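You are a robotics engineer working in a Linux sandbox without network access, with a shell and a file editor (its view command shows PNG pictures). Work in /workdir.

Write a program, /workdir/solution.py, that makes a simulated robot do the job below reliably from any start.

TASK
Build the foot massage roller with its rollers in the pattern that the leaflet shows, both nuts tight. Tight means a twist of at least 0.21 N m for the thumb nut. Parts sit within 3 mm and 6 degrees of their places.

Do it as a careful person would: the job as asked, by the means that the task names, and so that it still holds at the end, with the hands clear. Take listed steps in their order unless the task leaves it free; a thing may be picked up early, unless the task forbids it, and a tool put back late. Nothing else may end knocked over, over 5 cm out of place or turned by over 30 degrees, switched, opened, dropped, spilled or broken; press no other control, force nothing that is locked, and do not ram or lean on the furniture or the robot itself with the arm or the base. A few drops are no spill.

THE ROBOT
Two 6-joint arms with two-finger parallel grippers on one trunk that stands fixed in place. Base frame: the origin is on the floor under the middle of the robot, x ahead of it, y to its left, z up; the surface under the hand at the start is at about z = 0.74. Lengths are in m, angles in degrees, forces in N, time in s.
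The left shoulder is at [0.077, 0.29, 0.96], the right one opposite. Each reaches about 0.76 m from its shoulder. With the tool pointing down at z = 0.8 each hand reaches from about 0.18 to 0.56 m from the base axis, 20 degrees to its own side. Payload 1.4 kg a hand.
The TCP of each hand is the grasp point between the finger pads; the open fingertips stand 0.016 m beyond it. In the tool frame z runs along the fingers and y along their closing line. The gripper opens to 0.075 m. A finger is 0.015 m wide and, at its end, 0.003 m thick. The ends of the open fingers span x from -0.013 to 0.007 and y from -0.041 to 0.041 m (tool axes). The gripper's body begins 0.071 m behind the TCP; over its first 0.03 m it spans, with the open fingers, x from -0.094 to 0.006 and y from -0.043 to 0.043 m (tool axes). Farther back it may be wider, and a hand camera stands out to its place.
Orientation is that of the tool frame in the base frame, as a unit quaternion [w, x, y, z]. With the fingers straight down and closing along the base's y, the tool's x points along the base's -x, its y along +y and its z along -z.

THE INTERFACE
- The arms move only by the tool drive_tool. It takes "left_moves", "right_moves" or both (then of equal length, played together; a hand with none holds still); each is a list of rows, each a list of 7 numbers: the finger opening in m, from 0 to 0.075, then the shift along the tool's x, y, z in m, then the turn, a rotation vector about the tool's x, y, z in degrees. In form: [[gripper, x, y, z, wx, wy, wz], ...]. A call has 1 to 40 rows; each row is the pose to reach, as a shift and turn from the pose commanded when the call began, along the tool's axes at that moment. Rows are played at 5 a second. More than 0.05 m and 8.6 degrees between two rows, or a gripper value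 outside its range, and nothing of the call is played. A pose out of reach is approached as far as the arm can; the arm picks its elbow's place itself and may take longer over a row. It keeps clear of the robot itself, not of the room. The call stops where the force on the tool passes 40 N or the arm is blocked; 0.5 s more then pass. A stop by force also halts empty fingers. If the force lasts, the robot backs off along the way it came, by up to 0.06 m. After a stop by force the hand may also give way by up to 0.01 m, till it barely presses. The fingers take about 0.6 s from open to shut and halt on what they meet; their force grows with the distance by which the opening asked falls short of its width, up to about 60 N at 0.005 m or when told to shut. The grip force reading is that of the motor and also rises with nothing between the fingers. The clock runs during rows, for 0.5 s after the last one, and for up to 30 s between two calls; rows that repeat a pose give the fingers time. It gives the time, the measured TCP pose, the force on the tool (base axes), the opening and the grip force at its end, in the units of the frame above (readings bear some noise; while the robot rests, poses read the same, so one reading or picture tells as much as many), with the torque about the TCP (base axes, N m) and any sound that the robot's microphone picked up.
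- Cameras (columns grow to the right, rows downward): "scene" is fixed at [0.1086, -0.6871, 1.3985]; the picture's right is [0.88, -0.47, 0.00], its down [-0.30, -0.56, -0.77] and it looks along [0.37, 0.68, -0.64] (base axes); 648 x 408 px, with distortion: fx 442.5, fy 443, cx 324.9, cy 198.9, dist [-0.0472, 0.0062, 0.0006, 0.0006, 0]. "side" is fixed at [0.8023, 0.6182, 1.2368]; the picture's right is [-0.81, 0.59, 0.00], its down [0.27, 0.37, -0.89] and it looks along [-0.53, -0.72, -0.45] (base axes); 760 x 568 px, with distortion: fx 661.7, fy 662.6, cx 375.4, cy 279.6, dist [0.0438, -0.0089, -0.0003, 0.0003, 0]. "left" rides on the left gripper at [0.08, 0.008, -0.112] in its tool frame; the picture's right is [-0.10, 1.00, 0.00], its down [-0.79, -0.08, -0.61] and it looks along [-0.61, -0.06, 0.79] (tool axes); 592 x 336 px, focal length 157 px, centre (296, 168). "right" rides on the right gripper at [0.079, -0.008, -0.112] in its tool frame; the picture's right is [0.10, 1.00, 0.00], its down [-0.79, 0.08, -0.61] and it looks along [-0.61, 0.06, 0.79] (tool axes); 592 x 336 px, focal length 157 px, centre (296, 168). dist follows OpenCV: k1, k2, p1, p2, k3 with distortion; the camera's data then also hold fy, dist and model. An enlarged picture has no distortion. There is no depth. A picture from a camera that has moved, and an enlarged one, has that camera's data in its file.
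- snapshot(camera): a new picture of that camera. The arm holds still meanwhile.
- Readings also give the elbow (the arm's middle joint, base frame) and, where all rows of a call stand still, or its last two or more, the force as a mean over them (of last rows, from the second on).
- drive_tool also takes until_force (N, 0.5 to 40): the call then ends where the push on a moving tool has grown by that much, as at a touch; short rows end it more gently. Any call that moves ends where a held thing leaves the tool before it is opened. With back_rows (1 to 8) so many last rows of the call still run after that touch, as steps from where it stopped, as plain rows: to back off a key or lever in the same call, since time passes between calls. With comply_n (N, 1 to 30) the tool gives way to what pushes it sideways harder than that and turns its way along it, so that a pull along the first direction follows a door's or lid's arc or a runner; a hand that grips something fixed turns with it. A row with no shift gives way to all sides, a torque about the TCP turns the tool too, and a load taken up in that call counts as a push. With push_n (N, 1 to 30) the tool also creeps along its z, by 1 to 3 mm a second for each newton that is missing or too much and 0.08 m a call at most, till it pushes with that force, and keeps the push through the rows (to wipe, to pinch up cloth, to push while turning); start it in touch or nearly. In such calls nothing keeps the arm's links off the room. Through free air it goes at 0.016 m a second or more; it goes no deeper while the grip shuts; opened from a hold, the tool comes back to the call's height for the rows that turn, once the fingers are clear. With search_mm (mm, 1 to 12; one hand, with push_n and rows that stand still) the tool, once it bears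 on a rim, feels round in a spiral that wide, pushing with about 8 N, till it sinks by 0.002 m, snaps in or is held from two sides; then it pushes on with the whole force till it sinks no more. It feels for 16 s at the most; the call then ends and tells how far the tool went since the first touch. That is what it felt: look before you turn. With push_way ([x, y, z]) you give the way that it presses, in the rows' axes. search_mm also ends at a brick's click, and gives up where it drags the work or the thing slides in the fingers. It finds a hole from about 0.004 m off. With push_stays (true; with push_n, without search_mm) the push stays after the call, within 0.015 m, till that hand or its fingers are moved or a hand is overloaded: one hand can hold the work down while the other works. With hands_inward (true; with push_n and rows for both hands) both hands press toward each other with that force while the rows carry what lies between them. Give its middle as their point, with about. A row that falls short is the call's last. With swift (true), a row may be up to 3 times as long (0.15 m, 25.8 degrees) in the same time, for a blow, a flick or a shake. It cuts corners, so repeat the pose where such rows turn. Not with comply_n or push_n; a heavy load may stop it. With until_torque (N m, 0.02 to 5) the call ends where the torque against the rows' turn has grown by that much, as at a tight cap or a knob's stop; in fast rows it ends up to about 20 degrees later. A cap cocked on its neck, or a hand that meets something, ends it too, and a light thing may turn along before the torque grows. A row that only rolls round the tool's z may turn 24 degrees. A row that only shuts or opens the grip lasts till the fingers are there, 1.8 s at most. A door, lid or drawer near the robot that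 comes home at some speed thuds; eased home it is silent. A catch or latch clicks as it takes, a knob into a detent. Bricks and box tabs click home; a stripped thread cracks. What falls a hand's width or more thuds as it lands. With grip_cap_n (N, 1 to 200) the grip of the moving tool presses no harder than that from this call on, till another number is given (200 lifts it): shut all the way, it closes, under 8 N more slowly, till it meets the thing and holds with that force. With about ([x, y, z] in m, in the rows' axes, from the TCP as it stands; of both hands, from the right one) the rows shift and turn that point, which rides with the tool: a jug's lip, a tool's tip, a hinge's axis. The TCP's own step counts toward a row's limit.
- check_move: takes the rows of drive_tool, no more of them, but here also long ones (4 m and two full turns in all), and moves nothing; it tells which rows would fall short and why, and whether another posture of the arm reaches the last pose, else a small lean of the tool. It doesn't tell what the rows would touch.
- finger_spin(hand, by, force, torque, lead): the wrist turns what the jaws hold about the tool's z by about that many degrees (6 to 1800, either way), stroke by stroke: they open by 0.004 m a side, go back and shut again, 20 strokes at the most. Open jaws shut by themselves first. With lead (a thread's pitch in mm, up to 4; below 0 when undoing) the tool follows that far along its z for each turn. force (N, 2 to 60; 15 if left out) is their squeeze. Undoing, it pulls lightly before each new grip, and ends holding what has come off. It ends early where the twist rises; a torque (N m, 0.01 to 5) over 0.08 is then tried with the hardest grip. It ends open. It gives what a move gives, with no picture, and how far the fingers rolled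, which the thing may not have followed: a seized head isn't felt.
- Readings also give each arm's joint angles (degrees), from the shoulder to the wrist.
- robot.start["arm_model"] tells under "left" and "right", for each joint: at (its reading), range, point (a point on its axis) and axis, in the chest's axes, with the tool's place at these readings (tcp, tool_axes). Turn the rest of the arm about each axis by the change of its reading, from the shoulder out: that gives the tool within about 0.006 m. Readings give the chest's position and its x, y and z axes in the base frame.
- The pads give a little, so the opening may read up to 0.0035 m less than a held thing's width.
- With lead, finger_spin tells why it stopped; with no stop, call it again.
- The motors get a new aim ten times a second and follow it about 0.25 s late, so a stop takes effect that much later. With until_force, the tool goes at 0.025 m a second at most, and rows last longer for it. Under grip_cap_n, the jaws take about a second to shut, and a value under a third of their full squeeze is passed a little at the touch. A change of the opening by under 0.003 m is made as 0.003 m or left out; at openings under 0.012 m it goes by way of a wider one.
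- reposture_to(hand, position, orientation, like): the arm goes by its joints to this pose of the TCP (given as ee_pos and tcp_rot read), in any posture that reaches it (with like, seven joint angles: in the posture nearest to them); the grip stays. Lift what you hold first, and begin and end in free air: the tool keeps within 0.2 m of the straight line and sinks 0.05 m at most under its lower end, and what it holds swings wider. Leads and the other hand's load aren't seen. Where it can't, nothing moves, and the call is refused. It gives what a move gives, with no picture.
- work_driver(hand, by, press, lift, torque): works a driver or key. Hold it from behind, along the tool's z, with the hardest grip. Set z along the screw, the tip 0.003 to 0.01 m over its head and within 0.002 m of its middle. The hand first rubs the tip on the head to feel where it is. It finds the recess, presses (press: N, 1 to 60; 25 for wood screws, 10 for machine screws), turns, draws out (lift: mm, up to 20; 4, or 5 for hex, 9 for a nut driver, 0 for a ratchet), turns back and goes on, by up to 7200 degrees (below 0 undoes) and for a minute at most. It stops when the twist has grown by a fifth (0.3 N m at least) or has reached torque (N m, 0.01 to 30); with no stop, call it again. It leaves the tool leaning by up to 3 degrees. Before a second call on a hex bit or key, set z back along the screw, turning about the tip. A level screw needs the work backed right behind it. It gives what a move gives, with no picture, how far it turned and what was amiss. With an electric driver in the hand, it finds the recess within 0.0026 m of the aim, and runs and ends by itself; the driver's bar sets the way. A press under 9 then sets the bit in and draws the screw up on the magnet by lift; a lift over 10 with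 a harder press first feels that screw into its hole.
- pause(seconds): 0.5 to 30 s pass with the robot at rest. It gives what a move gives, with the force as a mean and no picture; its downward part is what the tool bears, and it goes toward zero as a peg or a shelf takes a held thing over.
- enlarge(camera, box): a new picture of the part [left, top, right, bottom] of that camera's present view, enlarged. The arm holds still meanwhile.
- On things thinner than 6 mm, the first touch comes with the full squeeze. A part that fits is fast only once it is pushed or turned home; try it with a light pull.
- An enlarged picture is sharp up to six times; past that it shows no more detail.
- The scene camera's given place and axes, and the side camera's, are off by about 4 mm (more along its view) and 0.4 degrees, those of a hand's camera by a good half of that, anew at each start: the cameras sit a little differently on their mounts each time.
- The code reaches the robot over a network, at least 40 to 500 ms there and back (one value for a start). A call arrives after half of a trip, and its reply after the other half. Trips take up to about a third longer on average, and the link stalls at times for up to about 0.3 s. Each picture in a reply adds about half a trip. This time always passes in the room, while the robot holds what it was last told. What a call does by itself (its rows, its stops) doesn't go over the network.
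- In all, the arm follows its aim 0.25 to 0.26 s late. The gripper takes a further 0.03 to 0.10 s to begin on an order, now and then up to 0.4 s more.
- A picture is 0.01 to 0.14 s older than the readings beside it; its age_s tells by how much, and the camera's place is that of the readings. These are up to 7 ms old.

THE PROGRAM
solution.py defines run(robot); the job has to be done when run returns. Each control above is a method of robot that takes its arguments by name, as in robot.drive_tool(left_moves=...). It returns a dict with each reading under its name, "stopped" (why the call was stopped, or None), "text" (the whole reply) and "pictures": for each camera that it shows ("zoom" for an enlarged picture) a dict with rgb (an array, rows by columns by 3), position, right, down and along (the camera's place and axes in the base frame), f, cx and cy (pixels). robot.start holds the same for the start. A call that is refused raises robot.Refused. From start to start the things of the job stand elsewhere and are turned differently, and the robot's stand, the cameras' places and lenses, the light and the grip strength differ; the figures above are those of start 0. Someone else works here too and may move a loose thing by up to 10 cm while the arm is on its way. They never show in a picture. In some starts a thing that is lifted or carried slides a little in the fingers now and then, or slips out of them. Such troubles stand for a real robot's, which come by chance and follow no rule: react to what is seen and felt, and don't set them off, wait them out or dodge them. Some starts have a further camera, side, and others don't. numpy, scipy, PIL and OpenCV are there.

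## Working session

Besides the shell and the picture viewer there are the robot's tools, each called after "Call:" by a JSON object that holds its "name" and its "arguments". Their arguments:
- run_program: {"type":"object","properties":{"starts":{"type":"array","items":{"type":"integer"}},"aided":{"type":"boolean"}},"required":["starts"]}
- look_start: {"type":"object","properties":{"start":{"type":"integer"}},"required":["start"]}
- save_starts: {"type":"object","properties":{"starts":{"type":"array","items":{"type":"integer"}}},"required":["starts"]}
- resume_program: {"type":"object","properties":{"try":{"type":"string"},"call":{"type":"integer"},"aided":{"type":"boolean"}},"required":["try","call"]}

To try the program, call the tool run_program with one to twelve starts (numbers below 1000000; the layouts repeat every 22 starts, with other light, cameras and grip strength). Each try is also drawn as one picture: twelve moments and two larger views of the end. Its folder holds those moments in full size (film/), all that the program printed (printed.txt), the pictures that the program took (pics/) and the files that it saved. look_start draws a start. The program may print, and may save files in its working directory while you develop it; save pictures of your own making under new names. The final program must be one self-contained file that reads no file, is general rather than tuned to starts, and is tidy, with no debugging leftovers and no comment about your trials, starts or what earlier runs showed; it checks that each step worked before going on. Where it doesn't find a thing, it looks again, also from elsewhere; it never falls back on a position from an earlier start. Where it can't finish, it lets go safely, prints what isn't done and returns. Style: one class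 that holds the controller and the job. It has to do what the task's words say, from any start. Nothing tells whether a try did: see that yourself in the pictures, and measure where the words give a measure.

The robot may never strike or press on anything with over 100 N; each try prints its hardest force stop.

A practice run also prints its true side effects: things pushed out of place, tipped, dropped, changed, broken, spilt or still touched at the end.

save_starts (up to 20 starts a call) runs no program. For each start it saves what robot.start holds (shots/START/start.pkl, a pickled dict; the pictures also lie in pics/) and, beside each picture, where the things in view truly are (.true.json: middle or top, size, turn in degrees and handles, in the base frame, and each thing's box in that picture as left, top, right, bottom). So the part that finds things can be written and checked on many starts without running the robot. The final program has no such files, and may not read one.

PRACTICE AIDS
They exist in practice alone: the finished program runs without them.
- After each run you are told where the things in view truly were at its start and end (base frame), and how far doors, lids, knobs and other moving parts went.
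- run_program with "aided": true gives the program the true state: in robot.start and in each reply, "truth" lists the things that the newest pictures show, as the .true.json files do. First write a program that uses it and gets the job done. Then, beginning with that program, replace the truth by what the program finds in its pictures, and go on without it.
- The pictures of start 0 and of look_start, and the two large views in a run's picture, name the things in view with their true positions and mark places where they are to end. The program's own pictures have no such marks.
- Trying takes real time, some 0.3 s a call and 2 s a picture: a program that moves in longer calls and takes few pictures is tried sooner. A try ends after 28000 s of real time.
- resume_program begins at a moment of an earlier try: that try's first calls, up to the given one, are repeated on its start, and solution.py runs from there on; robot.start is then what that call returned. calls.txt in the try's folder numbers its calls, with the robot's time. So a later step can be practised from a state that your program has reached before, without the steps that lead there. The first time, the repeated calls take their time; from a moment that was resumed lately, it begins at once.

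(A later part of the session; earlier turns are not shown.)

```bash
cd /workdir && sed -n 376,482p src/a_geometry.py; sed -n 1,42p src/d_control.py
```

```text
@lru_cache(maxsize=None)
def gripper_shape(gap_mm):
    """The hand in tool axes: bounding planes of its convex pieces and points on their faces."""
    inner = gap_mm / 2000
    blocks = []
    for side, sections in itertools.product((-1, 1), zip(FINGER, FINGER[1:])):
        blocks.append(np.array([(x, side * y, z) for z, back, thick in sections
                                for x in (back, FINGER_FRONT) for y in (inner, inner + thick)]))
    wide = max(0.046, inner + 0.022)
    blocks.append(box_corners((-0.094, 0.007), (-wide, wide), (-0.07, -0.058)))
    blocks.append(box_corners((-0.094, 0.006), (-0.046, 0.046), (-0.1, -0.07)))
    blocks.append(box_corners((-0.08, -0.01), (-0.034, 0.034), (-0.2, -0.1)))
    blocks.append(box_corners((0.07, 0.104), (-0.02, 0.02), (-0.14, -0.105)))
    return (np.array([hull_planes(corners) for corners in blocks]),
            np.concatenate([skin(corners, 0.007 if corners[:, 2].max() > -0.06 else 0.013)
                            for corners in blocks]))


def moved_planes(planes, pose):
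    normals = planes[..., :3] @ pose[1].T
    return np.concatenate([normals, (planes[..., 3] - normals @ pose[0])[..., None]], axis=-1)


def arm_solids(hand, joints, errors):
    """The links from the root to the wrist, generously."""
    points = chain(hand, joints)[0] + errors[ROOT]
    cube = box_corners(*[(-0.05, 0.05)] * 3)
    ends = [points[0] - 0.08 * Z, *points[1:5]]
    return np.array([hull_planes(np.r_[a + cube, b + cube]) for a, b in zip(ends, ends[1:])])


def distances(points, planes):
    """Distance of each point from the nearest solid, up to 0.05; below zero inside one."""
    middle = points.mean(0)
    planes = planes[(planes @ np.r_[middle, 1]).max(1) < norm(points - middle).max() + 0.05]
    least = np.full(len(points), 0.05)
    for solid in planes:
        least = np.minimum(least, (solid[:, :3] @ points.T + solid[:, 3:]).max(0))
    return least


def patches(points):
    """The points in 64 groups of neighbours, with each group's middle and radius."""
    order = cKDTree(points, leafsize=4).indices
    groups = points[order[np.linspace(0, len(order) - 1, 64 * (1 + len(order) // 64)).round().astype(int)]]
    groups = np.c_[groups, np.ones(len(groups))].reshape(64, -1, 4)
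    middles = groups.mean(1)
    return groups.transpose(0, 2, 1), middles.T, norm(groups - middles[:, None]).max(1)


def clearance(shape, pose, planes, enough=0.03):
    """The least distance between the solids and patches that stand at a pose."""
    groups, middles, radii = shape
    planes = planes.transpose(1, 0, 2).reshape(-1, 4) @ np.r_[np.c_[pose[1], pose[0]], [[0, 0, 0, 1]]]
    rough = (planes @ middles).reshape(FACETS, -1, len(radii)).max(0)
    solid, group = np.nonzero(rough - radii < min(enough, (rough + radii).min()))
    near = planes.reshape(FACETS, -1, 4)[:, solid].transpose(1, 0, 2)
    return (near @ groups[group]).max(1).min(initial=enough)


def in_sight(eye, points, planes, graze=0.0012):
    """Which points can be seen from the eye past the solids."""
    clear = np.ones(len(points), bool)
    if not len(points):
        return clear
    starts = planes @ np.r_[eye, 1] + graze
    corners = box_corners(*zip(points.min(0), points.max(0)))
    beside = (starts > 0) & (starts + (planes[..., :3] @ (corners - eye).T).min(2) > 0)
    rays = (points - eye).T
    for k in np.flatnonzero((starts.max(1) > 0) & ~beside.any(1)):
        start, front = starts[k, :, None], starts[k] > 0
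        behind = np.flatnonzero((start[front] + planes[k, front, :3] @ rays).max(0) < 0)
        rate = planes[k, :, :3] @ rays[:, behind]
        enter = (start[front] / -rate[front]).max(0)
        leave = (-start[~front] / np.maximum(rate[~front], 1e-9)).min(0, initial=1)
        clear[behind[enter < leave]] = False
    return clear


# ---------------------------------------------------------------------------- grasps

# How far above a part's middle the fingertips end.
TIP_HEIGHTS = {"axle": 0.032, "rail": -0.004, "nut": -0.0035, **dict.fromkeys(ROLLERS, -0.006)}
DEPTHS = {"axle": (0.008, 0.016), "rail": (0.008,), "nut": (0.008,), **dict.fromkeys(ROLLERS, (0.008, 0.012))}


@lru_cache(maxsize=None)
def pinch(kind, spin, tilt, depth=0.008, back=0.0):
    """The tool's pose in the axes of a part that it holds across its axis.

    That axis crosses the fingers at the tool z given by depth, unless they grip farther back.
    """
    R, lean = attitude(spin, tilt), math.radians(tilt)
    height = TIP_HEIGHTS[kind] + 0.01 * max(math.sin(lean), 0) + (0.016 - depth) * math.cos(lean)
    return height * Z - R @ [-0.003, 0, depth] - back * np.cross(R[:, 1], Z), R


def grasps(thing):
    """The tool poses that take a part from above, each with its style: tilt, depth and back."""
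    rail = thing.kind == "rail"
    for R, spin, *style in itertools.product(
            (thing.R, thing.R @ rot_x(math.pi)), (90, 270) if rail else range(0, 360, 10),
            range(-90, 81, 10), DEPTHS[thing.kind], (0, 0.035, 0.07) if rail else (0,)):
        if R[2, 2] > -0.7:
            pose = compose((thing.p, R), pinch(thing.kind, spin, *style))
            if pose[1][2, 2] < -0.15:
                yield tuple(style), pose

# ---------------------------------------------------------------------------- the robot

# How far each joint trails its command for friction, and its torque per radian of lag.
FRICTION = np.radians([0.25, 0.9, 0.6, 0.55, 0.55, 0.45])
STIFFNESS = np.array([80, 80, 80, 10, 10, 10])
AHEAD_BOX = [148, 0, 444, 168]
FINGER_BOX = [222, 120, 370, 204]
GOOD_MATCH = 0.62
SLACK = 0.01
ATTEMPTS = 6
NUT_GAP = 0.044
FIRST_STROKE = 90

# Twists in N m as the wrist reads them, which includes up to 0.1 of its own friction.
RUNNING_TWIST = 0.2
ENOUGH_TWIST = 0.36
AMPLE_TWIST = 0.46
ASSEMBLY = box_corners((-0.03, 0.03), (-0.11, 0.11), (-0.02, 0.14))

# Where the left hand looks from, as x and y from the frame, and yaw; the right one mirrors it.
LOOKOUTS = ((-0.02, 0.02, -15), (-0.06, 0.1, -60), (-0.12, 0.06, 0), (-0.14, 0.2, 20),
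            (-0.12, 0.33, -15), (-0.02, 0.33, 0), (0.05, 0.25, -10), (0.03, 0.1, 10))


class Setback(Exception):
    """A step did not work out."""


class RollerBuilder:
    """Drives the arms, keeps track of the kit and assembles it."""

    def __init__(self, robot):
        self.robot = robot
        self.reading = robot.start
        self.lenses = {name: picture(data) for name, data in robot.start["pictures"].items()}
        self.stands = {}
        for name in sorted(self.lenses.keys() - SIDE.keys()):
            p, R = stated_pose(robot.start["pictures"][name])
            self.stands[name] = Record(p=p, R=R, cov=spread(0.012, 0.8))
        self.arms = {hand: Record(hand=hand, command=self.joints(hand), aim=self.joints(hand),
                                  gap=MAX_GAP, errors=0 * ERROR_SIGMA, cov=np.diag(ERROR_SIGMA ** 2),
```

```bash
cd /workdir && cat src/b_vision.py src/c_finding.py
```

```text
# ---------------------------------------------------------------------------- outlines

def round_outline(part, centres, axis, eye):
    """Edge samples of a turned piece, for one centre or for many."""
    to_eye = eye - centres
    height = (to_eye @ axis)[..., None]
    radial = to_eye - height * axis
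    up = (np.where(height < 0, -1, 1) * axis)[..., None, :]
    front = unit(radial)[..., None, :]
    across = np.cross(up, front)
    h, r, degrees, on_side, tone = part.marks.T
    hidden = np.arcsin(np.minimum(part.corner / (norm(radial) + 1e-9), 0.8))[..., None]
    angle = (np.radians(degrees) - hidden * np.sin(np.radians(degrees)))[..., None]
    outward = np.cos(angle) * front + np.sin(angle) * across
    tangent = np.where(on_side[:, None] > 0, up, np.cross(up, outward))
    points = centres[..., None, :] + h[:, None] * up + r[:, None] * outward
    return points, tangent, outward, tone.astype(int)


def flat_outline(part, centre, R, eye):
    """Edge samples of a flat piece: its rims and the holes in its upper face."""
    (a, b, c), r = part.half, part.corner
    step = max(0.007, b / 25)
    flat = [((s * a, y, 0), s * X) for s in (-1, 1) for y in np.arange(r - b + 0.003, b - r, step)]
    flat += [((x, s * b, 0), s * Y) for s in (-1, 1) for x in np.arange(r - a + 0.002, a - r, step)]
    for angle in np.radians(np.arange(11.25, 360, 22.5)) if r > 0.01 else ():
        out = rot_z(angle)[:, 0]
        flat.append((np.sign(out) * [a - r, b - r, 0] + r * out, out))
    points, outward = np.array(flat).transpose(1, 0, 2)
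    facing = np.sum((R.T @ (eye - centre) - points) * outward, axis=1) > 0
    upper = ~facing | (part.rim == ANY)
    points = np.r_[points[upper] + c * Z, points[facing] - c * Z]
    outward = np.r_[outward[upper], outward[facing]]
    tone = np.full(len(points), part.rim)
    for y in part.holes:
        points = np.r_[points, y * Y + c * Z + part.bore * PRISM[:16:2]]
        outward = np.r_[outward, PRISM[:16:2]]
        tone = np.r_[tone, [DARK] * 8]
    return centre + points @ R.T, np.cross(Z, outward) @ R.T, outward @ R.T, tone


def outline(thing, eye):
    """Points on a body's edges with their tangents, outward directions and tones."""
    found = []
    for part in SHAPES[thing.kind]:
        centre = thing.p + thing.R @ part.at
        if len(part.marks):
            found.append(round_outline(part, centre, thing.R[:, 2], eye))
        elif part.rim is not None:
            found.append(flat_outline(part, centre, thing.R, eye))
        for start, end, outward, count in part.lines:
            points = centre + np.linspace(start, end, count) @ thing.R.T
            found.append((points, unit(np.gradient(points, axis=0)), [thing.R @ outward] * count,
                          [DARK] * count))
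    return [np.concatenate(column) for column in zip(*found)]


# ---------------------------------------------------------------------------- pictures

# Makes differences of colour count for more than differences of brightness.
VIVID = (4 * np.eye(3) - 1).astype(np.float32)


def picture(data):
    """A camera's reply as a picture without distortion, with pixel centres at whole numbers."""
    rgb = np.ascontiguousarray(data["rgb"])
    f, centre = data["f"], np.array([data["cx"], data["cy"]]) - 0.5
    if np.any(data.get("dist", 0)):
        lens = np.array([[f, 0, centre[0]], [0, data["fy"], centre[1]], [0, 0, 1]])
        plain = np.array([[f, 0, centre[0]], [0, f, centre[1]], [0, 0, 1]])
        rgb = cv2.undistort(rgb, lens, np.array(data["dist"], float), None, plain)
    return Record(rgb=rgb, f=f, centre=centre, size=np.array(rgb.shape[1::-1]), fields={})


def stated_pose(data):
    axes = np.c_[data["right"], data["down"], data["along"]]
    return np.array(data["position"], float), Rotation.from_matrix(axes).as_matrix()


def project(pic, local):
    """Pixels of points that are given in the camera's axes."""
    return pic.centre + pic.f * local[..., :2] / np.maximum(local[..., 2:], 1e-4)


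def within(pic, pixels, margin=3):
    return np.all((pixels > margin) & (pixels < pic.size - 1 - margin), axis=-1)


def box_around(lens, view, points):
    """The part of a camera's picture that holds the points, or None if they are not in it."""
    pixels = project(lens, (points - view.p) @ view.R)
    middle = (pixels.min(0) + pixels.max(0)) / 2
    half = np.maximum(np.ptp(pixels, axis=0) / 2 + 2, lens.size / 12)
    low, high = np.clip([middle - half, middle + half], 0, lens.size).astype(int)
    return [*low.tolist(), *high.tolist()] if (high - low).min() > 30 else None


def image_direction(local, direction):
    return unit(direction[..., :2] * local[..., 2:] - local[..., :2] * direction[..., 2:])


def look_up(image, pixels):
    at = np.clip(pixels + 0.5, 0, np.array(image.shape[1::-1]) - 1).astype(int)
    return image[at[..., 1], at[..., 0]]


def edge_field(pic, blur):
    """Per pixel, the doubled angle of the edge's normal, of length 1 on a distinct edge."""
    if blur not in pic.fields:
        tones = cv2.GaussianBlur(np.log(pic.rgb + np.float32(25)), (0, 0), blur) @ VIVID
        gx, gy = (cv2.Sobel(tones, cv2.CV_32F, *order, scale=blur / 8) for order in ((1, 0), (0, 1)))
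        xx, xy, yy = (gx * gx).sum(2), (gx * gy).sum(2), (gy * gy).sum(2)
        field = np.dstack([xx - yy, 2 * xy]) / (xx + yy + 0.07 ** 2)[..., None]
        pic.fields[blur] = field.astype(np.float16)
    return pic.fields[blur]


def agreement(pic, local, tangent, blur):
    """How well edge samples (camera axes) lie along the picture's edges, and which are in it."""
    pixels = project(pic, local)
    field = look_up(edge_field(pic, blur), pixels)
    t = image_direction(local, tangent)
    score = (field[..., 0] * (t[..., 1] ** 2 - t[..., 0] ** 2)
             - field[..., 1] * 2 * t[..., 0] * t[..., 1])
    inside = within(pic, pixels)
    return score * inside, inside


def blur_for(pic, distance, tolerance):
    """The blur at which edges that are off by the tolerance still count."""
    return float(2 ** np.clip(round(math.log2(0.6 * tolerance * pic.f / distance)), 0, 4))


def find_edges(pic, pixels, normals, tone, reach):
    """Offset along each normal to the likeliest edge within reach, and that edge's weight."""
    half = int(min(1.6 * reach.max(), 60)) + 3
    steps = np.arange(-half, half + 1)
    line = pixels[:, None] + steps[:, None] * normals[:, None]
    along = (normals[:, ::-1] * [1, -1])[:, None]
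    profile = np.mean([cv2.remap(pic.rgb, (line + k * along).astype(np.float32), None,
                                 cv2.INTER_LINEAR, borderMode=cv2.BORDER_REPLICATE)
                       for k in (-1.5, -0.5, 0.5, 1.5)], axis=0, dtype=np.float32)
    kernel = np.array([[-0.25, -0.5, 0, 0.5, 0.25]], np.float32)
    slope = norm(cv2.filter2D(profile, -1, kernel))
    contrast = cv2.filter2D(np.log(profile + 25), -1, -kernel)
    strength = np.where((tone == ANY)[:, None], norm(contrast),
                        np.einsum("nsc,nc->ns", contrast, TONES[tone]))[:, 1:-1]
    before, here, after = slope[:, :-2], slope[:, 1:-1], slope[:, 2:]
    offset = steps[1:-1] + 0.5 * (before - after) / np.minimum(before - 2 * here + after, -1e-6)
    far = np.abs(offset) / reach[:, None]
    peak = (here >= before) & (here > after) & (strength > 0.045) & (far < 1.6)
    merit = peak * np.sqrt(np.clip(strength, 0, 0.5)) * np.exp(-0.5 * np.minimum(far, 9) ** 2)
    rows, best = np.arange(len(pixels)), merit.argmax(1)
    weight = peak[rows, best] * np.clip(strength[rows, best] / 0.15, 0, 1)
    return offset[rows, best] * (weight > 0), weight


def edge_residuals(view, pic, samples, reach):
    """Distances from samples to the edges found, as (points, sideways directions, distances,
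    weights, noise), all in the room's axes and units."""
    points, tangent, outward, tone = samples
    local = (points - view.p) @ view.R
    keep = within(pic, project(pic, local))
    if not keep.any():
        return None
    local = local[keep]
    normals = image_direction(local, tangent[keep] @ view.R)[:, ::-1] * [1, -1]
    inward = np.sum(normals * image_direction(local, outward[keep] @ view.R), axis=1) < 0
    normals[inward] *= -1
    sideways = np.c_[normals, -np.sum(normals * local[:, :2], axis=1) / local[:, 2]]
    pixel = local[:, 2] / pic.f / norm(sideways)
    offset, weight = find_edges(pic, project(pic, local), normals, tone[keep],
                                np.maximum(reach / pixel, 1.2))
    return (points[keep], unit(sideways) @ view.R.T, offset * pixel, weight,
            np.hypot(0.35 * pixel, 0.00015))


def narrowing(reach):
    """How far from the outlines a fit looks for edges, round by round."""
    return [*(reach * 0.6 ** np.arange(max(1, round(math.log(0.0006 / reach, 0.6))))), 0.0006]


def fit(views, things, scenery, reaches):
    """Moves the views and things that have a covariance till outlines and pictures agree.

    Their covariances shrink accordingly, and each thing learns how many of its edge samples
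    were in sight (seen) and what share of them was found (support).
    """
    free = [item for item in (*views, *things) if item.cov is not None]
    slot = {id(item): slice(6 * k, 6 * k + 6) for k, item in enumerate(free)}
    priors = [((item.p, item.R), np.linalg.inv(item.cov)) for item in free]
    for reach in reaches:
        planes = solids({id(item): item for item in (*things, *scenery)}.values())
        blocks = [(None, np.zeros((0, 6 * len(free))), *np.zeros((3, 0)))]
        for view, thing in itertools.product(views, things):
            samples = outline(thing, view.p)
            visible = in_sight(view.p, samples[0], np.r_[planes, view.blockers])
            for pic in view.pictures:
                found = edge_residuals(view, pic, [column[visible] for column in samples], reach)
                if found:
                    points, sideways, *rest = found
                    rows = np.zeros((len(points), 6 * len(free)))
                    for item, sign in ((thing, 1), (view, -1)):
                        if item.cov is not None:
                            rows[:, slot[id(item)]] = sign * np.c_[
                                sideways, np.cross(points - item.p, sideways)]
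                    blocks.append((thing, rows, *rest))
        rows, miss, weight, noise = (np.concatenate(column) for column in list(zip(*blocks))[1:])
        belief, pull = np.zeros((6 * len(free),) * 2), np.zeros(6 * len(free))
        for item, (pose, certainty) in zip(free, priors):
            belief[slot[id(item)], slot[id(item)]] = certainty
            pull[slot[id(item)]] = certainty @ difference(pose, (item.p, item.R))
        step = np.zeros(6 * len(free))
        for width in reach * np.array([1, 0.5, 0.25, 0.12, 0.12]):
            outlier = ((miss - rows @ step) / np.hypot(width, 1.5 * noise)) ** 2
            weighted = rows.T * (weight / (1 + outlier) ** 2 / (2 * noise) ** 2)
            certainty = belief + weighted @ rows
            step = np.linalg.solve(certainty, pull + weighted @ miss)
        for item in free:
            change = step[slot[id(item)]]
            item.p, item.R = item.p + change[:3], rotation(change[3:]) @ item.R
    covariance = np.linalg.inv(certainty)
    for item in free:
        item.cov = covariance[slot[id(item)], slot[id(item)]]
    for thing in things:
        hits = [(weight > 0) & (np.abs(miss - rows @ step) < 0.0003 + 2 * noise)
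                for owner, rows, miss, weight, noise in blocks if owner is thing]
        thing.seen = sum(map(len, hits))
        thing.support = sum(map(np.sum, hits)) / max(thing.seen, 1)


def visible_outline(view, things, scenery):
    points, tangent = (np.concatenate(column) for column in
                       list(zip(*[outline(thing, view.p) for thing in things]))[:2])
    keep = in_sight(view.p, points, np.r_[solids([*things, *scenery]), view.blockers])
    return points[keep], tangent[keep]


def grid(*spans, step):
    """All combinations of offsets within plus and minus each span."""
    return box_corners(*[np.arange(-int(span / step), int(span / step) + 1) * step for span in spans])


def seek(views, things, scenery, shifts, turns, tolerance, reluctance=0):
    """Shifts and turns the things together, about the first, to where they match best."""
    pivot = things[0].p
    total, count = np.zeros((2, len(turns), len(shifts)))
    for view in views:
        points, tangent = visible_outline(view, things, scenery)
        stride = 1 + len(points) // 150
        for (k, turn), pic in itertools.product(enumerate(turns), view.pictures):
            local = ((points[::stride] - pivot) @ turn.T + pivot - view.p) @ view.R
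            score, inside = agreement(pic, local + (shifts @ view.R)[:, None],
                                      tangent[::stride] @ turn.T @ view.R,
                                      blur_for(pic, norm(pivot - view.p), tolerance))
            total[k] += score.sum(1)
            count[k] += inside.sum(1)
    merit = total / np.maximum(count, 0.7 * count.max() + 1)
    moves = np.hypot(norm(shifts), 0.05 * norm(rotvec(turns))[:, None])
    k, best = np.unravel_index((merit - reluctance * moves).argmax(), merit.shape)
    for thing in things:
        thing.p, thing.R = pivot + turns[k] @ (thing.p - pivot) + shifts[best], turns[k] @ thing.R
    return merit[k, best]


def best_view_turn(view, things, pivot, span, step):
    """The turn of a view about the pivot, within span, that matches the things best."""
    points, tangent = (column[::2] for column in visible_outline(view, things, []))
    turns = Rotation.from_rotvec(grid(span, span, span, step=step)).as_matrix()
    pic = view.pictures[0]
    score, _ = agreement(pic, ((points - pivot) @ turns + pivot - view.p) @ view.R,
                         tangent @ turns @ view.R, blur_for(pic, 1, 1.5 * step))
    return turns[score.sum(1).argmax()]


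# ---------------------------------------------------------------------------- finding the parts

# Log colour of each kind against the board, and in print against the paper:
# red less green, green less blue, half the brightness.
COLOURS = {"ribbed": (0.22, 0.38, 0.05), "fluted": (-0.38, 0.36, -0.2),
           "knobbly": (0.33, 0.23, -0.3), "nut": (0, 0, -0.3)}
PRINTED = {"ribbed": (0.18, 0.27, -0.37), "fluted": (-0.31, 0.26, -0.52), "knobbly": (0.2, 0.12, -0.6)}
SEEN = 0.43


def floor_at(board, places):
    """Height of the board or the table under each place."""
    slab = SHAPES["board"][0]
    local = (places - board.p) @ board.R - slab.at
    return np.where(np.all(np.abs(local[..., :2]) < slab.half[:2] + 0.002, axis=-1), BOARD_Z, TABLE_Z)


def is_upright(thing):
    return abs(thing.R[2, 2]) > 0.7


def is_racked(thing):
    return thing.kind == "axle" and is_upright(thing)


def resting(board, kind, places, R):
    """The centres of a part that rests at the places."""
    lifted = floor_at(board, places) + SHAPES[kind][0].half[2 if abs(R[2, 2]) > 0.7 else 0]
    return places * [1, 1, 0] + lifted[..., None] * Z


def likeness(views, kind, centres, turns, planes, tolerance):
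    """How well a part would match the pictures, for each turn and each of the centres."""
    total, count = np.zeros((2, len(turns), len(centres)))
    part = SHAPES[kind][0]
    for view in views:
        for pic in view.pictures:
            shown = within(pic, project(pic, (centres - view.p) @ view.R), 8)
            shown[shown] = in_sight(view.p, centres[shown], np.r_[planes, view.blockers])
            if not shown.any():
                continue
            middle = centres[shown].mean(0)
            blur = blur_for(pic, norm(middle - view.p), tolerance)
            batches = np.array_split(np.flatnonzero(shown), 1 + shown.sum() // 1500)
            for (k, R), batch in itertools.product(enumerate(turns), batches):
                if part.rim is None:
                    points, tangent = round_outline(part, centres[batch], R[:, 2], view.p)[:2]
                else:
                    points, tangent = (each[::3] for each in flat_outline(part, middle, R, view.p)[:2])
                    points = points - middle + centres[batch, None]
                score, inside = agreement(pic, (points - view.p) @ view.R, tangent @ view.R, blur)
                total[k, batch] += score.mean(1)
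                count[k, batch] += inside.mean(1)
    return total / (count + 0.3)


def showing(views, point):
    """The views, with only those pictures that the point lies in."""
    narrowed = [Record(**{**vars(view), "cov": None, "pictures": [
        pic for pic in view.pictures if within(pic, project(pic, (point - view.p) @ view.R))]})
        for view in views]
    return [view for view in narrowed if view.pictures]


def shade(view, pic, points, planes):
    """The log colour of those of the points that the picture shows."""
    pixels = project(pic, (points - view.p) @ view.R)
    shown = within(pic, pixels) & in_sight(view.p, points, np.r_[planes, view.blockers])
    return np.log(look_up(pic.rgb, pixels[shown]).mean(0) + 10) if shown.sum() > 8 else None


def colour_of(views, thing, board, planes):
    spots = board.p + grid(0.11, 0.31, 0, step=0.02) @ board.R.T
    found = []
    for view in showing(views, thing.p):
        for pic in view.pictures:
            own, grey = (shade(view, pic, points, planes)
                         for points in (thing.p + 0.7 * surface(thing.kind) @ thing.R.T, spots))
            if own is not None and grey is not None:
                found.append(own - grey)
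    return np.median(found or [np.zeros(3)], axis=0)


def nearest_colour(colour, palette):
    """How far a colour is from the nearest in the palette, and that one's kind."""
    r, g, b = colour
    return min((norm(np.array([r - g, g - b, (r + g + b) / 6]) - known), kind) for kind, known in palette.items())


def certainty(views, thing, planes):
    """How surely a part is where it has just been fitted, up to 1."""
    return (likeness(views, thing.kind, thing.p[None], [thing.R], planes, 0.001).item() + thing.support) / 2


def pin_down(views, thing, scenery, span, swerve=8):
    """Refines a resting part's place and direction; tells how surely it is there, up to 1.

    The part may shift by the span, and turn by so many steps of 3 mm at its end.
    """
    views, planes = showing(views, thing.p), solids(scenery)
    step = 0 if thing.kind != "rail" and is_upright(thing) else 0.003 / thing.half.max()
    turns = [rot_z(a) @ thing.R for a in np.unique(step * np.arange(-swerve, swerve + 1))]
    centres = thing.p + grid(span, span, 0, step=0.002)
    scores = likeness(views, thing.kind, centres, turns, planes, 0.002)
    thing.p, thing.R = centres[scores.max(0).argmax()], turns[scores.max(1).argmax()]
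    thing.cov = spread([span / 3, span / 3, 0.0001], [0.01, 0.01, math.degrees(step)])
    fit(views, [thing], scenery, narrowing(0.002))
    thing.cov = None
    return certainty(views, thing, planes)


def candidates(views, kind, turns, places, board, scenery, step):
    """The places and turns at which a part matches better than nearby, best first."""
    planes = solids(scenery)
    places = places[distances(resting(board, "ribbed", places, np.eye(3)), planes) > 0.008]
    places = resting(board, kind, places, turns[0])
    scores = likeness(views, kind, places, turns, planes, step)
    best = scores.max(0)
    while best.max() > 0.1:
        k = best.argmax()
        yield body(kind, places[k], turns[scores[:, k].argmax()])
        best[norm(places - places[k]) < 0.02] = 0


def find_parts(views, wanted, board, scenery, middle, spans):
    """Those of the wanted kinds (one entry a part) that rest within the spans about the middle."""
    wanted, found, rated = list(wanted), [], []
    flat = [rot_z(a) for a in np.radians(range(0, 180, 10))]
    lying = [R @ rot_y(math.pi / 2) for R in flat]
    for kinds, turns, step, least in (
            (("rail",), flat, 0.014, 0.55), (ROLLERS, flat[:1], 0.006, 0.55),
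            (("nut",), flat[:1], 0.006, 0.55), (ROLLERS, lying[::3], 0.004, SEEN),
            (("axle",), lying, 0.008, SEEN), (("nut",), lying[::3], 0.006, SEEN)):
        missing = sum(kind in kinds for kind in wanted)
        beside, places = scenery + found, middle + grid(*spans, 0, step=step)
        for thing in itertools.islice(candidates(views, kinds[0], turns, places, board, beside, step),
                                      missing and missing + 14):
            if thing.kind in COLOURS:
                thing.kind = nearest_colour(colour_of(views, thing, board, solids(beside)), COLOURS)[1]
            if thing.kind in kinds:
                rated.append((pin_down(views, thing, beside, step + 0.003), thing))
        for score, thing in sorted(rated, key=lambda entry: -entry[0]):
            if score > least and thing.kind in wanted and distances(thing.p[None], solids(found))[0] > 0.009:
                wanted.remove(thing.kind)
                found.append(thing)
    return found


def find_cloth(views, board):
    """Stumps that cover what is bright yellow on the table."""
    places = board.p + grid(0.3, 0.66, 0, step=0.03)
    votes = np.zeros(len(places))
    for view in views:
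        for pic in view.pictures:
            pixels = project(pic, (places - view.p) @ view.R)
            r, g, b = np.log(look_up(cv2.blur(pic.rgb, (5, 5)), pixels) + 10.0).T
            shown = within(pic, pixels) & in_sight(view.p, places, view.blockers)
            votes += shown * np.where((g - b > 0.75) & (r > g), 1, -2)
    return [body("cloth", p + 0.01 * Z) for p in places[(votes > 0) & (floor_at(board, places) < BOARD_Z)]]


def find_leaflet(view, board):
    """The leaflet that leans behind the board, or None."""
    leaflet = body("leaflet", board.p + board.R @ [0.22, 0, -0.01], board.R @ rot_y(-math.radians(60)))
    for span, step, degrees in ((0.16, 0.012, 24), (0.016, 0.004, 4)):
        seek([view], [leaflet], [], grid(0.7 * span, span, 0, step=step),
             [rot_z(a) for a in np.radians(np.linspace(-degrees, degrees, 13))], step)
    leaflet.cov = spread(0.006, 1.5)
    fit([view], [leaflet], [], narrowing(0.005))
    leaflet.cov = None
    corners = [corner for corner in around(leaflet, 0)[::2] if showing([view], corner)]
    return leaflet if len(corners) >= 3 and leaflet.support > 0.55 else None


def drawn_rollers(leaflet):
    """Where the leaflet's picture of the finished thing shows each roller, by layer and axle."""
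    return np.array([[leaflet.p + leaflet.R @ [0.0396 + 0.0094 * layer - 0.004 * k, 0.1193 - 0.0129 * k, 0]
                      for k in range(len(AXLE_SEATS))] for layer in range(3)])


def read_pattern(view, leaflet, scenery):
    """The kinds of roller in the leaflet, by layer and axle, or None unless all are plain to see."""
    patch = grid(0.0019, 0.0025, 0, step=0.0006) @ leaflet.R.T
    spots, planes, readings = drawn_rollers(leaflet), solids(scenery), []
    for shift in grid(0.005, 0.005, 0, step=0.0015) @ leaflet.R.T:
        paper, *shades = (shade(view, view.pictures[-1], spot + shift + patch, planes)
                          for spot in (spots[0, 0] + 0.035 * leaflet.R[:, 1], *spots.reshape(-1, 3)))
        if all(colour is not None for colour in (paper, *shades)):
            doubts, kinds = zip(*[nearest_colour(colour - paper, PRINTED) for colour in shades])
            readings.append((max(doubts), np.reshape(kinds, spots.shape[:2]).tolist()))
    return min(readings)[1] if readings and min(readings)[0] < 0.13 else None
```

```bash
cd /workdir && cat src/e_job.py src/f_survey.py
```

```text
    # ------------------------------------------------------------------------ planning

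    def strain(self, arm, pose):
        """How awkward a tool pose is for an arm; endless if it is out of reach."""
        joints = inverse(arm.hand, pose[0] - arm.errors[ROOT], pose[1]) - arm.errors[OFFSET]
        room = joint_room(joints)
        return 10 / (min(room, 30) - 3) + 0.5 * np.sum(joints[4:] ** 2) if room > 5 else math.inf

    def holds(self, thing, lifts, turn=0, slack=SLACK):
        """The best way to hold a part where it is, for each hand and style of grasp.

        The hand comes down through the lifts; it has to get to the second and may stop short of
        any later one, at a cost. It must be able to turn round the part by so many degrees.
        Fingers that open by less than the usual slack may brush past things.
        """
        best, gap = {}, 2 * thing.half[0] + slack
        shape = patches(gripper_shape(round(1000 * gap))[1])
        points = thing.p + surface(thing.kind)[::5] @ thing.R.T
        for arm in self.arms.values():
            across = 3 * max(SIDE[arm.hand] * (self.frame.p - thing.p)[1], 0)
            planes = self.obstacles(arm, thing, others_joints=self.aside(self.other(arm)))
            planes[..., 3] += 0.7 * (SLACK - slack)
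            options = [(max(self.strain(arm, raised(orbited(pose, thing.p, degrees), lifts[0]))
                            for degrees in {0, turn}), style, pose) for style, pose in grasps(thing)]
            for strain, style, pose in sorted(options, key=lambda option: option[0]):
                key, room = (arm.hand, style), 0.03
                for lift in lifts:
                    strain = max(strain, self.strain(arm, raised(pose, lift))) if strain < math.inf else strain
                    cost = strain + across + abs(style[0] - 25) / 50 + 100 * style[1] + 10 * style[2]
                    if cost + 0.006 / room >= (best[key].cost if key in best else math.inf):
                        break
                    room = clearance(shape, raised(pose, lift), planes, room)
                    if room < 0.002:
                        break
                    if lift == lifts[0]:
                        eye = compose(raised(pose, lift), arm.mount)[0]
                        hidden = 1 - in_sight(eye, points, planes).mean()
                        continue
                    cost += 0.006 / room + lift / 0.025 + (4 if thing in self.loose else 1) * hidden
                    if key not in best or cost < best[key].cost:
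                        best[key] = Record(arm=arm, style=style, pose=pose, lift=lift, gap=gap, cost=cost)
        return best

    # ------------------------------------------------------------------------ surveying

    def look_from(self, arm, p, yaw, least_tilt=0):
        self.rest(self.other(arm))
        self.travel(arm, self.stance(arm, p, yaw, least_tilt))

    def sweep(self):
        """Views of the whole work place, from the fixed cameras and from both hands."""
        middle, views = self.frame.p, []
        for arm in self.arms.values():
            side = SIDE[arm.hand]
            for k, (x, y, yaw) in enumerate(LOOKOUTS):
                self.look_from(arm, middle + [x, side * y, 0.2], side * yaw, 20 * (k < 2))
                views.append(self.register(self.view(arm.hand)) if arm.mount else self.calibrate(arm))
            self.rest(arm)
        strips = [middle + box_corners((-0.22, 0.17), (y - 0.14, y + 0.14), (-0.03, 0.02))
                  for y in (-0.27, 0, 0.27)]
        fixed = [self.register(self.view(camera, *strips, middle + ASSEMBLY)) for camera in self.stands]
        return views + [view for view in fixed if view.trusted]

    def read_leaflet(self):
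        """The pattern of rollers, once two looks at the leaflet agree on it."""
        patterns, foot = [], self.frame.p + [0.16, 0, 0]
        for arm, offset in itertools.product(self.arms.values(), (0.02, 0.05, 0.09, 0.14)):
            p = np.array([min(foot[0] - 0.22, 0.44), SIDE[arm.hand] * offset, 1.06])
            self.look_from(arm, p, heading(foot + 0.07 * X - p), 53)
            view = self.view(arm.hand)
            leaflet = find_leaflet(view, self.board)
            if leaflet:
                foot = leaflet.p
                view = self.view(arm.hand, drawn_rollers(leaflet).reshape(-1, 3), ahead=False)
                pattern = read_pattern(view, leaflet, self.fixture)
                if pattern and pattern in patterns:
                    self.furniture.append(leaflet)
                    return pattern
                patterns.append(pattern)
        raise Setback("the leaflet could not be read")

    def take_stock(self, views):
        """Checks that the loose parts are where they were and searches for the others."""
        wanted = [seat.kind for seat in self.seats if not seat.part]
        known = [body("axle", self.rack.p + self.rack.R @ [0, y, 0.047]) for y in RACK_SEATS]
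        known += [thing for thing in self.loose if not is_racked(thing)]
        self.loose = []
        for thing in known:
            scenery = self.everything() + [other for other in known if other is not thing]
            if thing.kind in wanted and pin_down(views, thing, scenery, 0.001) > SEEN:
                wanted.remove(thing.kind)
                self.loose.append(thing)
        found = find_parts(views, wanted, self.board, self.everything(), self.board.p, (0.26, 0.48))
        self.loose += found
        return len(found) == len(wanted)

    def prepare(self):
        """Finds the kit and lists its seats in the order of assembly."""
        self.find_fixture()
        views = self.sweep()
        axles = [self.seat("axle", y, AXLE_FOOT, BASE_TOP) for y in AXLE_SEATS]
        rollers = [self.seat(kind, y, BASE_TOP + layer * ROLLER_LENGTH, AXLE_TOP, axle)
                   for layer, kinds in enumerate(self.read_leaflet())
                   for kind, y, axle in zip(kinds, AXLE_SEATS, axles)]
        self.seats = [*axles, *rollers, self.seat("rail", 0, SHOULDER_Z, STUD_TOP),
                      *[self.seat("nut", y, RAIL_TOP, STUD_TOP) for y in STUD_SEATS]]
        self.furniture += find_cloth(views, self.board)
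        if not self.take_stock(views):
            self.take_stock(self.sweep())

    def seat(self, kind, y, floor, peak, axle=None):
        """A place on the frame: the part rests on the floor and meets its counterpart at the peak."""
        p = self.frame.p + self.frame.R @ (y * Y)
        p[2] = floor + SHAPES[kind][0].half[2]
        return place(body(kind, p, self.frame.R), peak - floor, axle)
```

```bash
cd /workdir && cat src/g_hands.py
```

```text
    # ------------------------------------------------------------------------ handling

    def miss(self, arm, pose, points):
        """How far the points, which ride with the tool, are from where this pose would put them."""
        way = difference(self.tool(arm), pose)
        return max(*norm((way[:3] + np.cross(way[3:], points - pose[0])) * [1, 1, 0.3]), 0.04 * norm(way[3:]))

    def settle(self, arm, pose, points, tolerance=0.0012):
        """Moves to a pose and corrects till the points that ride with the tool are in place."""
        for correction in range(8):
            if self.miss(arm, pose, points) < tolerance:
                return
            self.glide(arm, pose)
            if correction and (self.tool(arm)[0] - pose[0])[2] > 0.01:
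                self.relax(arm)
                self.glide(arm, raised(pose, HOVER))
                raise Setback(f"something is in the {arm.hand} hand's way")

    def squeeze(self, arm, gap):
        arm.gap = gap
        self.play(arm, [arm.command] * 2)

    def choose(self, seat, things):
        """One of the things for the seat, how to take it and how to put it there, if one grasp does both."""
        lifts = (seat.approach, *np.arange(0, seat.entry - 0.015 if seat.axle else 0.001, 0.012)[::-1])
        puts = self.holds(seat, lifts, -FIRST_STROKE * (seat.kind == "nut"))
        for slack in (SLACK, SLACK / 2):
            options = [(take.cost + puts[key].cost + thing.tried.count(key), key, thing, take)
                       for thing in things if thing.kind == seat.kind
                       for key, take in self.holds(thing, (HOVER, 0), slack=slack).items() if key in puts]
            if options:
                _, key, thing, take = min(options, key=lambda option: option[0])
                thing.tried.append(key)
                return thing, take, puts[key]
        return None

    def pick(self, thing, hold):
        arm, before = hold.arm, pose_of(thing)
        self.rest(self.other(arm))
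        arm.gap = hold.gap
        self.travel(arm, joints_for(arm.hand, raised(hold.pose, HOVER), arm.errors))
        view = self.register(self.view(arm.hand, around(thing, 0.02)))
        racked = is_racked(thing)
        beside = [other for other in self.everything() if in_sight(view.p, thing.p[None], solids([other]))[0]]
        self.score = pin_down([view], thing, beside, 0.001 if racked else 0.006, 2)
        if self.score < SEEN:
            thing.p, thing.R = before
            raise Setback(f"the {thing.kind} is no longer where it was")
        pose = compose(pose_of(thing), compose(invert(before), hold.pose))
        self.glide(arm, raised(pose, 0.7 * HOVER))
        self.settle(arm, pose, pose[0][None])
        grip = compose(invert(self.tool(arm)), pose_of(thing))
        self.squeeze(arm, 0)
        self.check_grip(arm, thing)
        arm.held, arm.grip = thing, (grip[0] * [1, 0, 1], grip[1])
        arm.taken = place(thing, 2 * self.rack.half[2] * racked), pose
        self.loose.remove(thing)
        self.glide(arm, raised(self.tool(arm), HOVER))

    def grips(self, arm, thing):
        return -0.005 < self.opening(arm) - 2 * thing.half[0] < 0.002

    def check_grip(self, arm, thing):
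        if not self.grips(arm, thing):
            raise Setback(f"the {thing.kind} is not between the fingers")

    def inspect(self, seat):
        """Views of a seat from every camera that sees it, by which the axles' lean is measured."""
        region = seat.p * [1, 1, 0] + box_corners((-0.03, 0.03), np.array([-1, 1]) * (0.03 + seat.half[1]),
                                                  (BOARD_Z, 0.93))
        cameras = [camera for camera, stand in self.stands.items()
                   if in_sight(stand.p, region, self.blockers(camera)).sum() > 3]
        views = [self.register(self.view(camera, region, ahead=False)) for camera in (*self.arms, *cameras)]
        views = [view for view in views if view.trusted or view.camera in self.arms]
        axles = [each for each in self.seats if each.kind == "axle" and each.part]
        for axle in axles:
            axle.part.p, axle.part.R = pose_of(axle)
            axle.part.cov = spread(0.0001, [0.9, 0.9, 0], lever=0.054 * Z)
        if axles:
            fit(views, [axle.part for axle in axles], self.everything(), narrowing(0.0025))
        return views

    def measure_grip(self, arm, views):
        """Finds how the held part sits between the fingers."""
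        held, (p, R) = arm.held, self.tool(arm)
        self.check_grip(arm, held)
        seek(views, [held], self.everything(held), grid(0.01, 0.0015, 0.01, step=0.0015) @ R.T,
             [rotation(a * R[:, 1]) for a in np.radians(np.arange(-12, 13, 1.5))], 0.0015, 8)
        held.cov = spread(0.002, [2, 2, 2 * (held.kind == "rail")], held.R)
        fit(views, [held], self.everything(), narrowing(0.0018))
        arm.grip = compose(invert((p, R)), pose_of(held))

    def tool_for(self, arm, seat, lift):
        """The tool pose that brings the held part in line with its seat, so far above it."""
        turn = np.eye(3)
        for k in (1, 2) if seat.kind == "rail" else (2,):
            axis = turn @ arm.held.R[:, k]
            turn = swing(axis * np.sign(axis @ seat.R[:, k]), seat.R[:, k]) @ turn
        return compose((seat.p + lift * seat.R[:, 2], turn @ arm.held.R), invert(arm.grip))

    def height(self, arm, seat):
        return (arm.held.p - seat.p) @ seat.R[:, 2]

    def line_up(self, arm, seat, exactly):
        """Brings the held part right over its seat, by what the cameras see of both.

        Unless it is to be done exactly, a small correction needs no further look.
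        """
        lift = seat.entry + 0.004
        for _ in range(4):
            self.measure_grip(arm, self.inspect(seat))
            if seat.axle:
                p, R = pose_of(seat.axle.part)
                seat.p, seat.R = p + (seat.p - p)[2] * R[:, 2], R
            mouths = seat.p + np.array([(0, y, lift - seat.half[2])
                                        for y in (STUD_SEATS if seat.kind == "rail" else (0,))]) @ seat.R.T
            goal = self.tool_for(arm, seat, lift)
            miss = self.miss(arm, goal, mouths)
            self.settle(arm, goal, mouths, 0.0007 if exactly else 0.0012)
            if miss < (0.0015 if exactly else 0.004):
                return

    def lower(self, arm, seat, lift):
        """Lowers the held part along its seat's axis; tells if it got that far.

        A blocked arm pushes aslant, so a part that catches is eased in by a plumb push.
        """
        p, R = self.tool(arm)
        self.glide(arm, (p + min(lift - self.height(arm, seat), 0) * seat.R[:, 2], R), 0.025, free=False)
        if self.height(arm, seat) > lift + 0.0035:
            push = self.joints(arm.hand) + self.effort(arm, arm.held.p - seat.half[2] * Z, -5 * Z)
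            self.play(arm, [push] * 3 + [arm.command] * 2)
        return self.height(arm, seat) < lift + 0.0035

    def feel_in(self, arm, seat):
        """Works the held part round on what it has caught on, then sets it straight again."""
        self.play(arm, [self.joints(arm.hand) + self.effort(arm, arm.held.p, -2 * Z)] * 2)
        down = -Z @ self.read_pose(arm.hand)[1]
        if not self.play(arm, [arm.command] * 2, push_n=5, push_way=down.tolist(), search_mm=3):
            self.relax(arm)
        self.measure_grip(arm, self.inspect(seat))
        self.glide(arm, self.tool_for(arm, seat, self.height(arm, seat)), free=False)

    def slide_in(self, arm, seat, lift):
        """Lowers the held part step by step; tells if it is far enough in to be let go.

        The rail, once it is on both studs, may still have to find the tips of the axles.
        """
        if all(self.lower(arm, seat, stop) for stop in [*np.arange(seat.entry - 0.009, lift, -0.025), lift]):
            return True
        self.measure_grip(arm, self.inspect(seat))
        for _ in range(2 if self.on_studs(arm, seat) else 0):
            self.feel_in(arm, seat)
            if self.lower(arm, seat, lift):
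                return True
        return self.height(arm, seat) < (seat.entry - 0.014 if seat.axle else 0.004)

    def on_studs(self, arm, seat):
        return seat.kind == "rail" and self.height(arm, seat) < seat.entry - 0.007

    def insert(self, arm, seat, lift):
        """Works the held part into its seat, following an axle's lean, which it then takes out."""
        way_in = Record(**vars(seat))
        for attempt in range(8):
            self.line_up(arm, way_in, attempt > 0 or seat.kind in ("axle", "rail"))
            if self.start_thread(arm, seat) if seat.kind == "nut" else self.slide_in(arm, way_in, lift):
                if seat.axle:
                    upright = self.tool_for(arm, seat, max(self.height(arm, seat), 0.002))
                    self.settle(arm, upright, arm.held.p[None], 0.0008)
                return
            stuck = self.on_studs(arm, seat)
            self.glide(arm, self.tool_for(arm, way_in, seat.entry + 0.008), 0.025, free=False)
            if stuck:
                break
        raise Setback(f"the {seat.kind} does not go into its place")

    def release(self, arm, retreat):
        thing, arm.held = arm.held, None
        self.squeeze(arm, 2 * thing.half[0] + 0.008)
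        self.glide(arm, raised(self.tool(arm), retreat), 0.1)

    def deliver(self, arm, seat, pose, lift=0.0):
        """Leaves the held part in a seat or on a bare spot, where the tool has it at about this pose."""
        self.travel(arm, joints_for(arm.hand, raised(pose, seat.approach), arm.errors))
        if seat.entry:
            self.insert(arm, seat, lift)
        else:
            self.register(self.view(arm.hand))
            for clear in (0.012, 0.001):
                self.glide(arm, raised(self.tool(arm), clear + (seat.p - arm.held.p)[2]), free=False)
            self.loose.append(body(seat.kind, np.r_[arm.held.p[:2], seat.p[2]], seat.R))
        self.release(arm, seat.approach - (arm.held.p - seat.p)[2])

    def bring(self, seats):
        """Brings a part to the first of the seats that a grasp allows; tells if there was one."""
        for seat in seats:
            choice = self.choose(seat, self.loose)
            if choice:
                thing, take, put = choice
                self.pick(thing, take)
                self.deliver(put.arm, seat, put.pose, put.lift)
                return True
        return False

    def stopovers(self, seat):
        """Bare spots on the board from which one grasp would bring a part to the seat."""
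        planes = solids(self.everything(self.board, self.table))
        places = self.board.p + (grid(0.1, 0.25, 0, step=0.05) - 0.02 * X) @ self.board.R.T
        standing = [self.frame.R] if seat.kind != "axle" else []
        lying = [rot_z(a) @ rot_y(math.pi / 2) for a in (0, 0.8, -0.8, 1.6) if seat.kind != "rail"]
        parts = [thing for thing in self.loose if thing.kind == seat.kind]
        for thing, R in itertools.product(parts[:1], standing + lying):
            bare = [p for p in resting(self.board, seat.kind, places, R)
                    if distances(p + surface(seat.kind) @ R.T, planes).min() > 0.025]
            for p in sorted(bare, key=lambda p: 2 * p[0] + norm(p - thing.p))[:6]:
                spot = place(body(seat.kind, p, R), 0)
                if self.choose(seat, [spot]):
                    yield spot

    # ------------------------------------------------------------------------ screwing

    def start_thread(self, arm, seat):
        """Sets the held nut on its stud and gives it a first turn; tells if it took."""
        self.lower(arm, seat, seat.entry - 0.008)
        start = self.tool_for(arm, seat, self.height(arm, seat))
        self.follow(arm, [orbited(start, seat.p, -degrees) for degrees in range(6, FIRST_STROKE, 6)],
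                    self.effort(arm, arm.held.p, -3 * Z), until_torque=RUNNING_TWIST)
        self.measure_grip(arm, self.inspect(seat))
        return self.height(arm, seat) < seat.entry - 0.001 and norm((arm.held.p - seat.p)[:2]) < 0.0025

    def plan_stroke(self, seat):
        """The hand that turns the nut farthest in one go, and its poses for that, clockwise."""
        shape, options = patches(gripper_shape(round(NUT_GAP * 1000))[1]), []
        for arm, tilt in itertools.product(self.arms.values(), (20, 30, 40)):
            planes = self.obstacles(arm, seat.part, others_joints=self.aside(self.other(arm)))
            poses = [compose(raised(pose_of(seat), 0.001), pinch("nut", yaw, tilt)) for yaw in range(160, -161, -8)]
            free = [self.strain(arm, raised(pose, seat.approach)) < math.inf
                    and clearance(shape, pose, planes) > 0.003 for pose in poses]
            for is_free, run in itertools.groupby(zip(free, poses), key=lambda entry: entry[0]):
                stroke = [pose for _, pose in run]
                spare = max(len(stroke) - 22, 0) // 2
                options.append((is_free * len(stroke), arm, stroke[spare:spare + 22]))
        length, arm, stroke = max(options, key=lambda option: option[0])
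        if length < 7:
            raise Setback("there is no room to turn the nut")
        return arm, stroke

    def twist(self, arm, seat, degrees):
        """Turns a resisting nut on in small steps, by so many degrees at most; tells the twist felt."""
        start, most = self.tool(arm), 0.0
        for step in range(3, degrees, 3):
            self.follow(arm, [orbited(start, seat.p, -step)])
            most = max(most, self.reading[arm.hand + "_wrist_torque"][2])
            if most > AMPLE_TWIST:
                break
        return most

    def tighten(self, seat):
        """Runs a started nut down, stroke by stroke, till it is tight on the rail."""
        arm, stroke = self.plan_stroke(seat)
        self.rest(self.other(arm))
        arm.gap, at = NUT_GAP, len(stroke) // 2
        self.travel(arm, joints_for(arm.hand, raised(stroke[at], seat.approach), arm.errors))
        self.confirm(seat)
        self.glide(arm, raised(stroke[at], (seat.part.p - seat.p)[2]))
        for _ in range(600 // len(stroke)):
            lift = (seat.part.p - seat.p)[2]
            poses = [raised(pose, lift) for pose in stroke]
            self.follow(arm, poses[at::-1])
            self.settle(arm, poses[0], poses[0][0][None], 0.0015)
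            self.squeeze(arm, 0)
            self.check_grip(arm, seat)
            press = self.effort(arm, seat.part.p, -3 * Z * (lift > seat.entry - 0.004))
            resisted = self.follow(arm, poses[1:], press, until_torque=RUNNING_TWIST)
            at = np.argmin([norm(difference(pose, self.tool(arm))[3:]) for pose in poses])
            felt = self.twist(arm, seat, min(8 * int(len(poses) - at), 45)) if resisted else 0
            self.squeeze(arm, NUT_GAP)
            self.confirm(seat)
            if felt > ENOUGH_TWIST and (seat.part.p - seat.p)[2] < 0.0015:
                self.glide(arm, raised(self.tool(arm), seat.approach))
                return
        raise Setback("the nut does not run down its stud")

    # ------------------------------------------------------------------------ the job

    def look_for_part(self, seat, views):
        """Notes whether a part sits in the seat; a nut may sit anywhere on its stud."""
        seat.part, thing = None, body(seat.kind, seat.p, seat.R)
        scenery = self.everything()
        shifts = (np.arange(0, seat.entry, 0.001)[:, None] * Z if seat.kind == "nut"
                  else grid(0.002, 0.002, 0, step=0.001))
        seek(views, [thing], scenery, shifts, [np.eye(3)], 0.0015)
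        thing.cov = spread(0.001, [1, 1, seat.kind == "rail"])
        fit(views, [thing], scenery, narrowing(0.002))
        thing.cov = None
        self.score = certainty(views, thing, solids([]))
        self.found = thing
        off = (thing.p - seat.p) * [1, 1, seat.kind != "nut"]
        if self.score > SEEN and norm(off) < (0.0045 if seat.axle else 0.0025):
            seat.part = thing

    def confirm(self, seat):
        self.look_for_part(seat, self.inspect(seat))
        if not seat.part:
            raise Setback(f"the {seat.kind} is not seen in its place")

    def free_hands(self):
        """Puts back what a hand holds, opens the fingers and withdraws the arms."""
        for arm in sorted(self.arms.values(), key=lambda arm: self.tool(arm)[0][2]):
            if arm.held and self.grips(arm, arm.held):
                self.deliver(arm, *arm.taken)
            arm.held = None
            if not arm.gap:
                self.squeeze(arm, self.opening(arm) + 0.012)
            self.rest(arm)

    def reseat_rollers(self, views):
        """Fits those top rollers anew that hold their axle too far aslant for the rail."""
        for seat in [seat for seat in self.seats if seat.axle][-len(AXLE_SEATS):]:
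            self.look_for_part(seat, views)
            if seat.part and norm((seat.part.p - seat.p)[:2]) > 0.0015:
                self.loose.append(seat.part)
                seat.part = None
                self.mount(seat)

    def mount(self, seat):
        """Fills a seat; after a setback, it first surveys everything anew."""
        for attempt in range(ATTEMPTS):
            try:
                if attempt:
                    self.free_hands()
                    views = self.sweep()
                    self.look_for_part(seat, views)
                    self.take_stock(views)
                    if seat.kind == "rail" and not seat.part:
                        self.reseat_rollers(views)
                if not seat.part:
                    if not (self.bring([seat]) or self.bring(self.stopovers(seat)) and self.bring([seat])):
                        raise Setback(f"no {seat.kind} can be brought to its place")
                    self.confirm(seat)
                if seat.kind == "nut":
                    self.tighten(seat)
                return
            except Setback as setback:
                self.report(setback)
        raise Setback(f"{ATTEMPTS} attempts with the {seat.kind} have failed")

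    def report(self, setback):
        print(f"Setback: {setback}.")

    def withdraw(self):
        for _ in range(3):
            try:
                return self.free_hands()
            except Setback as setback:
                self.report(setback)
        print("The hands could not be withdrawn; what they hold is let go where it is.")
        for arm in self.arms.values():
            if arm.held:
                with suppress(Setback):
                    self.glide(arm, raised(self.tool(arm), -0.008), 0.025, free=False)
                    self.release(arm, HOVER)

    def build(self):
        done = 0
        try:
            self.prepare()
            for seat in self.seats:
                self.mount(seat)
                done += 1
            print("The massage roller is built and both nuts are tight.")
        except Setback as setback:
            undone = ", ".join(seat.kind for seat in self.seats[done:]) or "everything"
            print(f"Giving up, as {setback}. Not fitted: {undone}.")
        self.withdraw()


def run(robot):
    RollerBuilder(robot).build()
```

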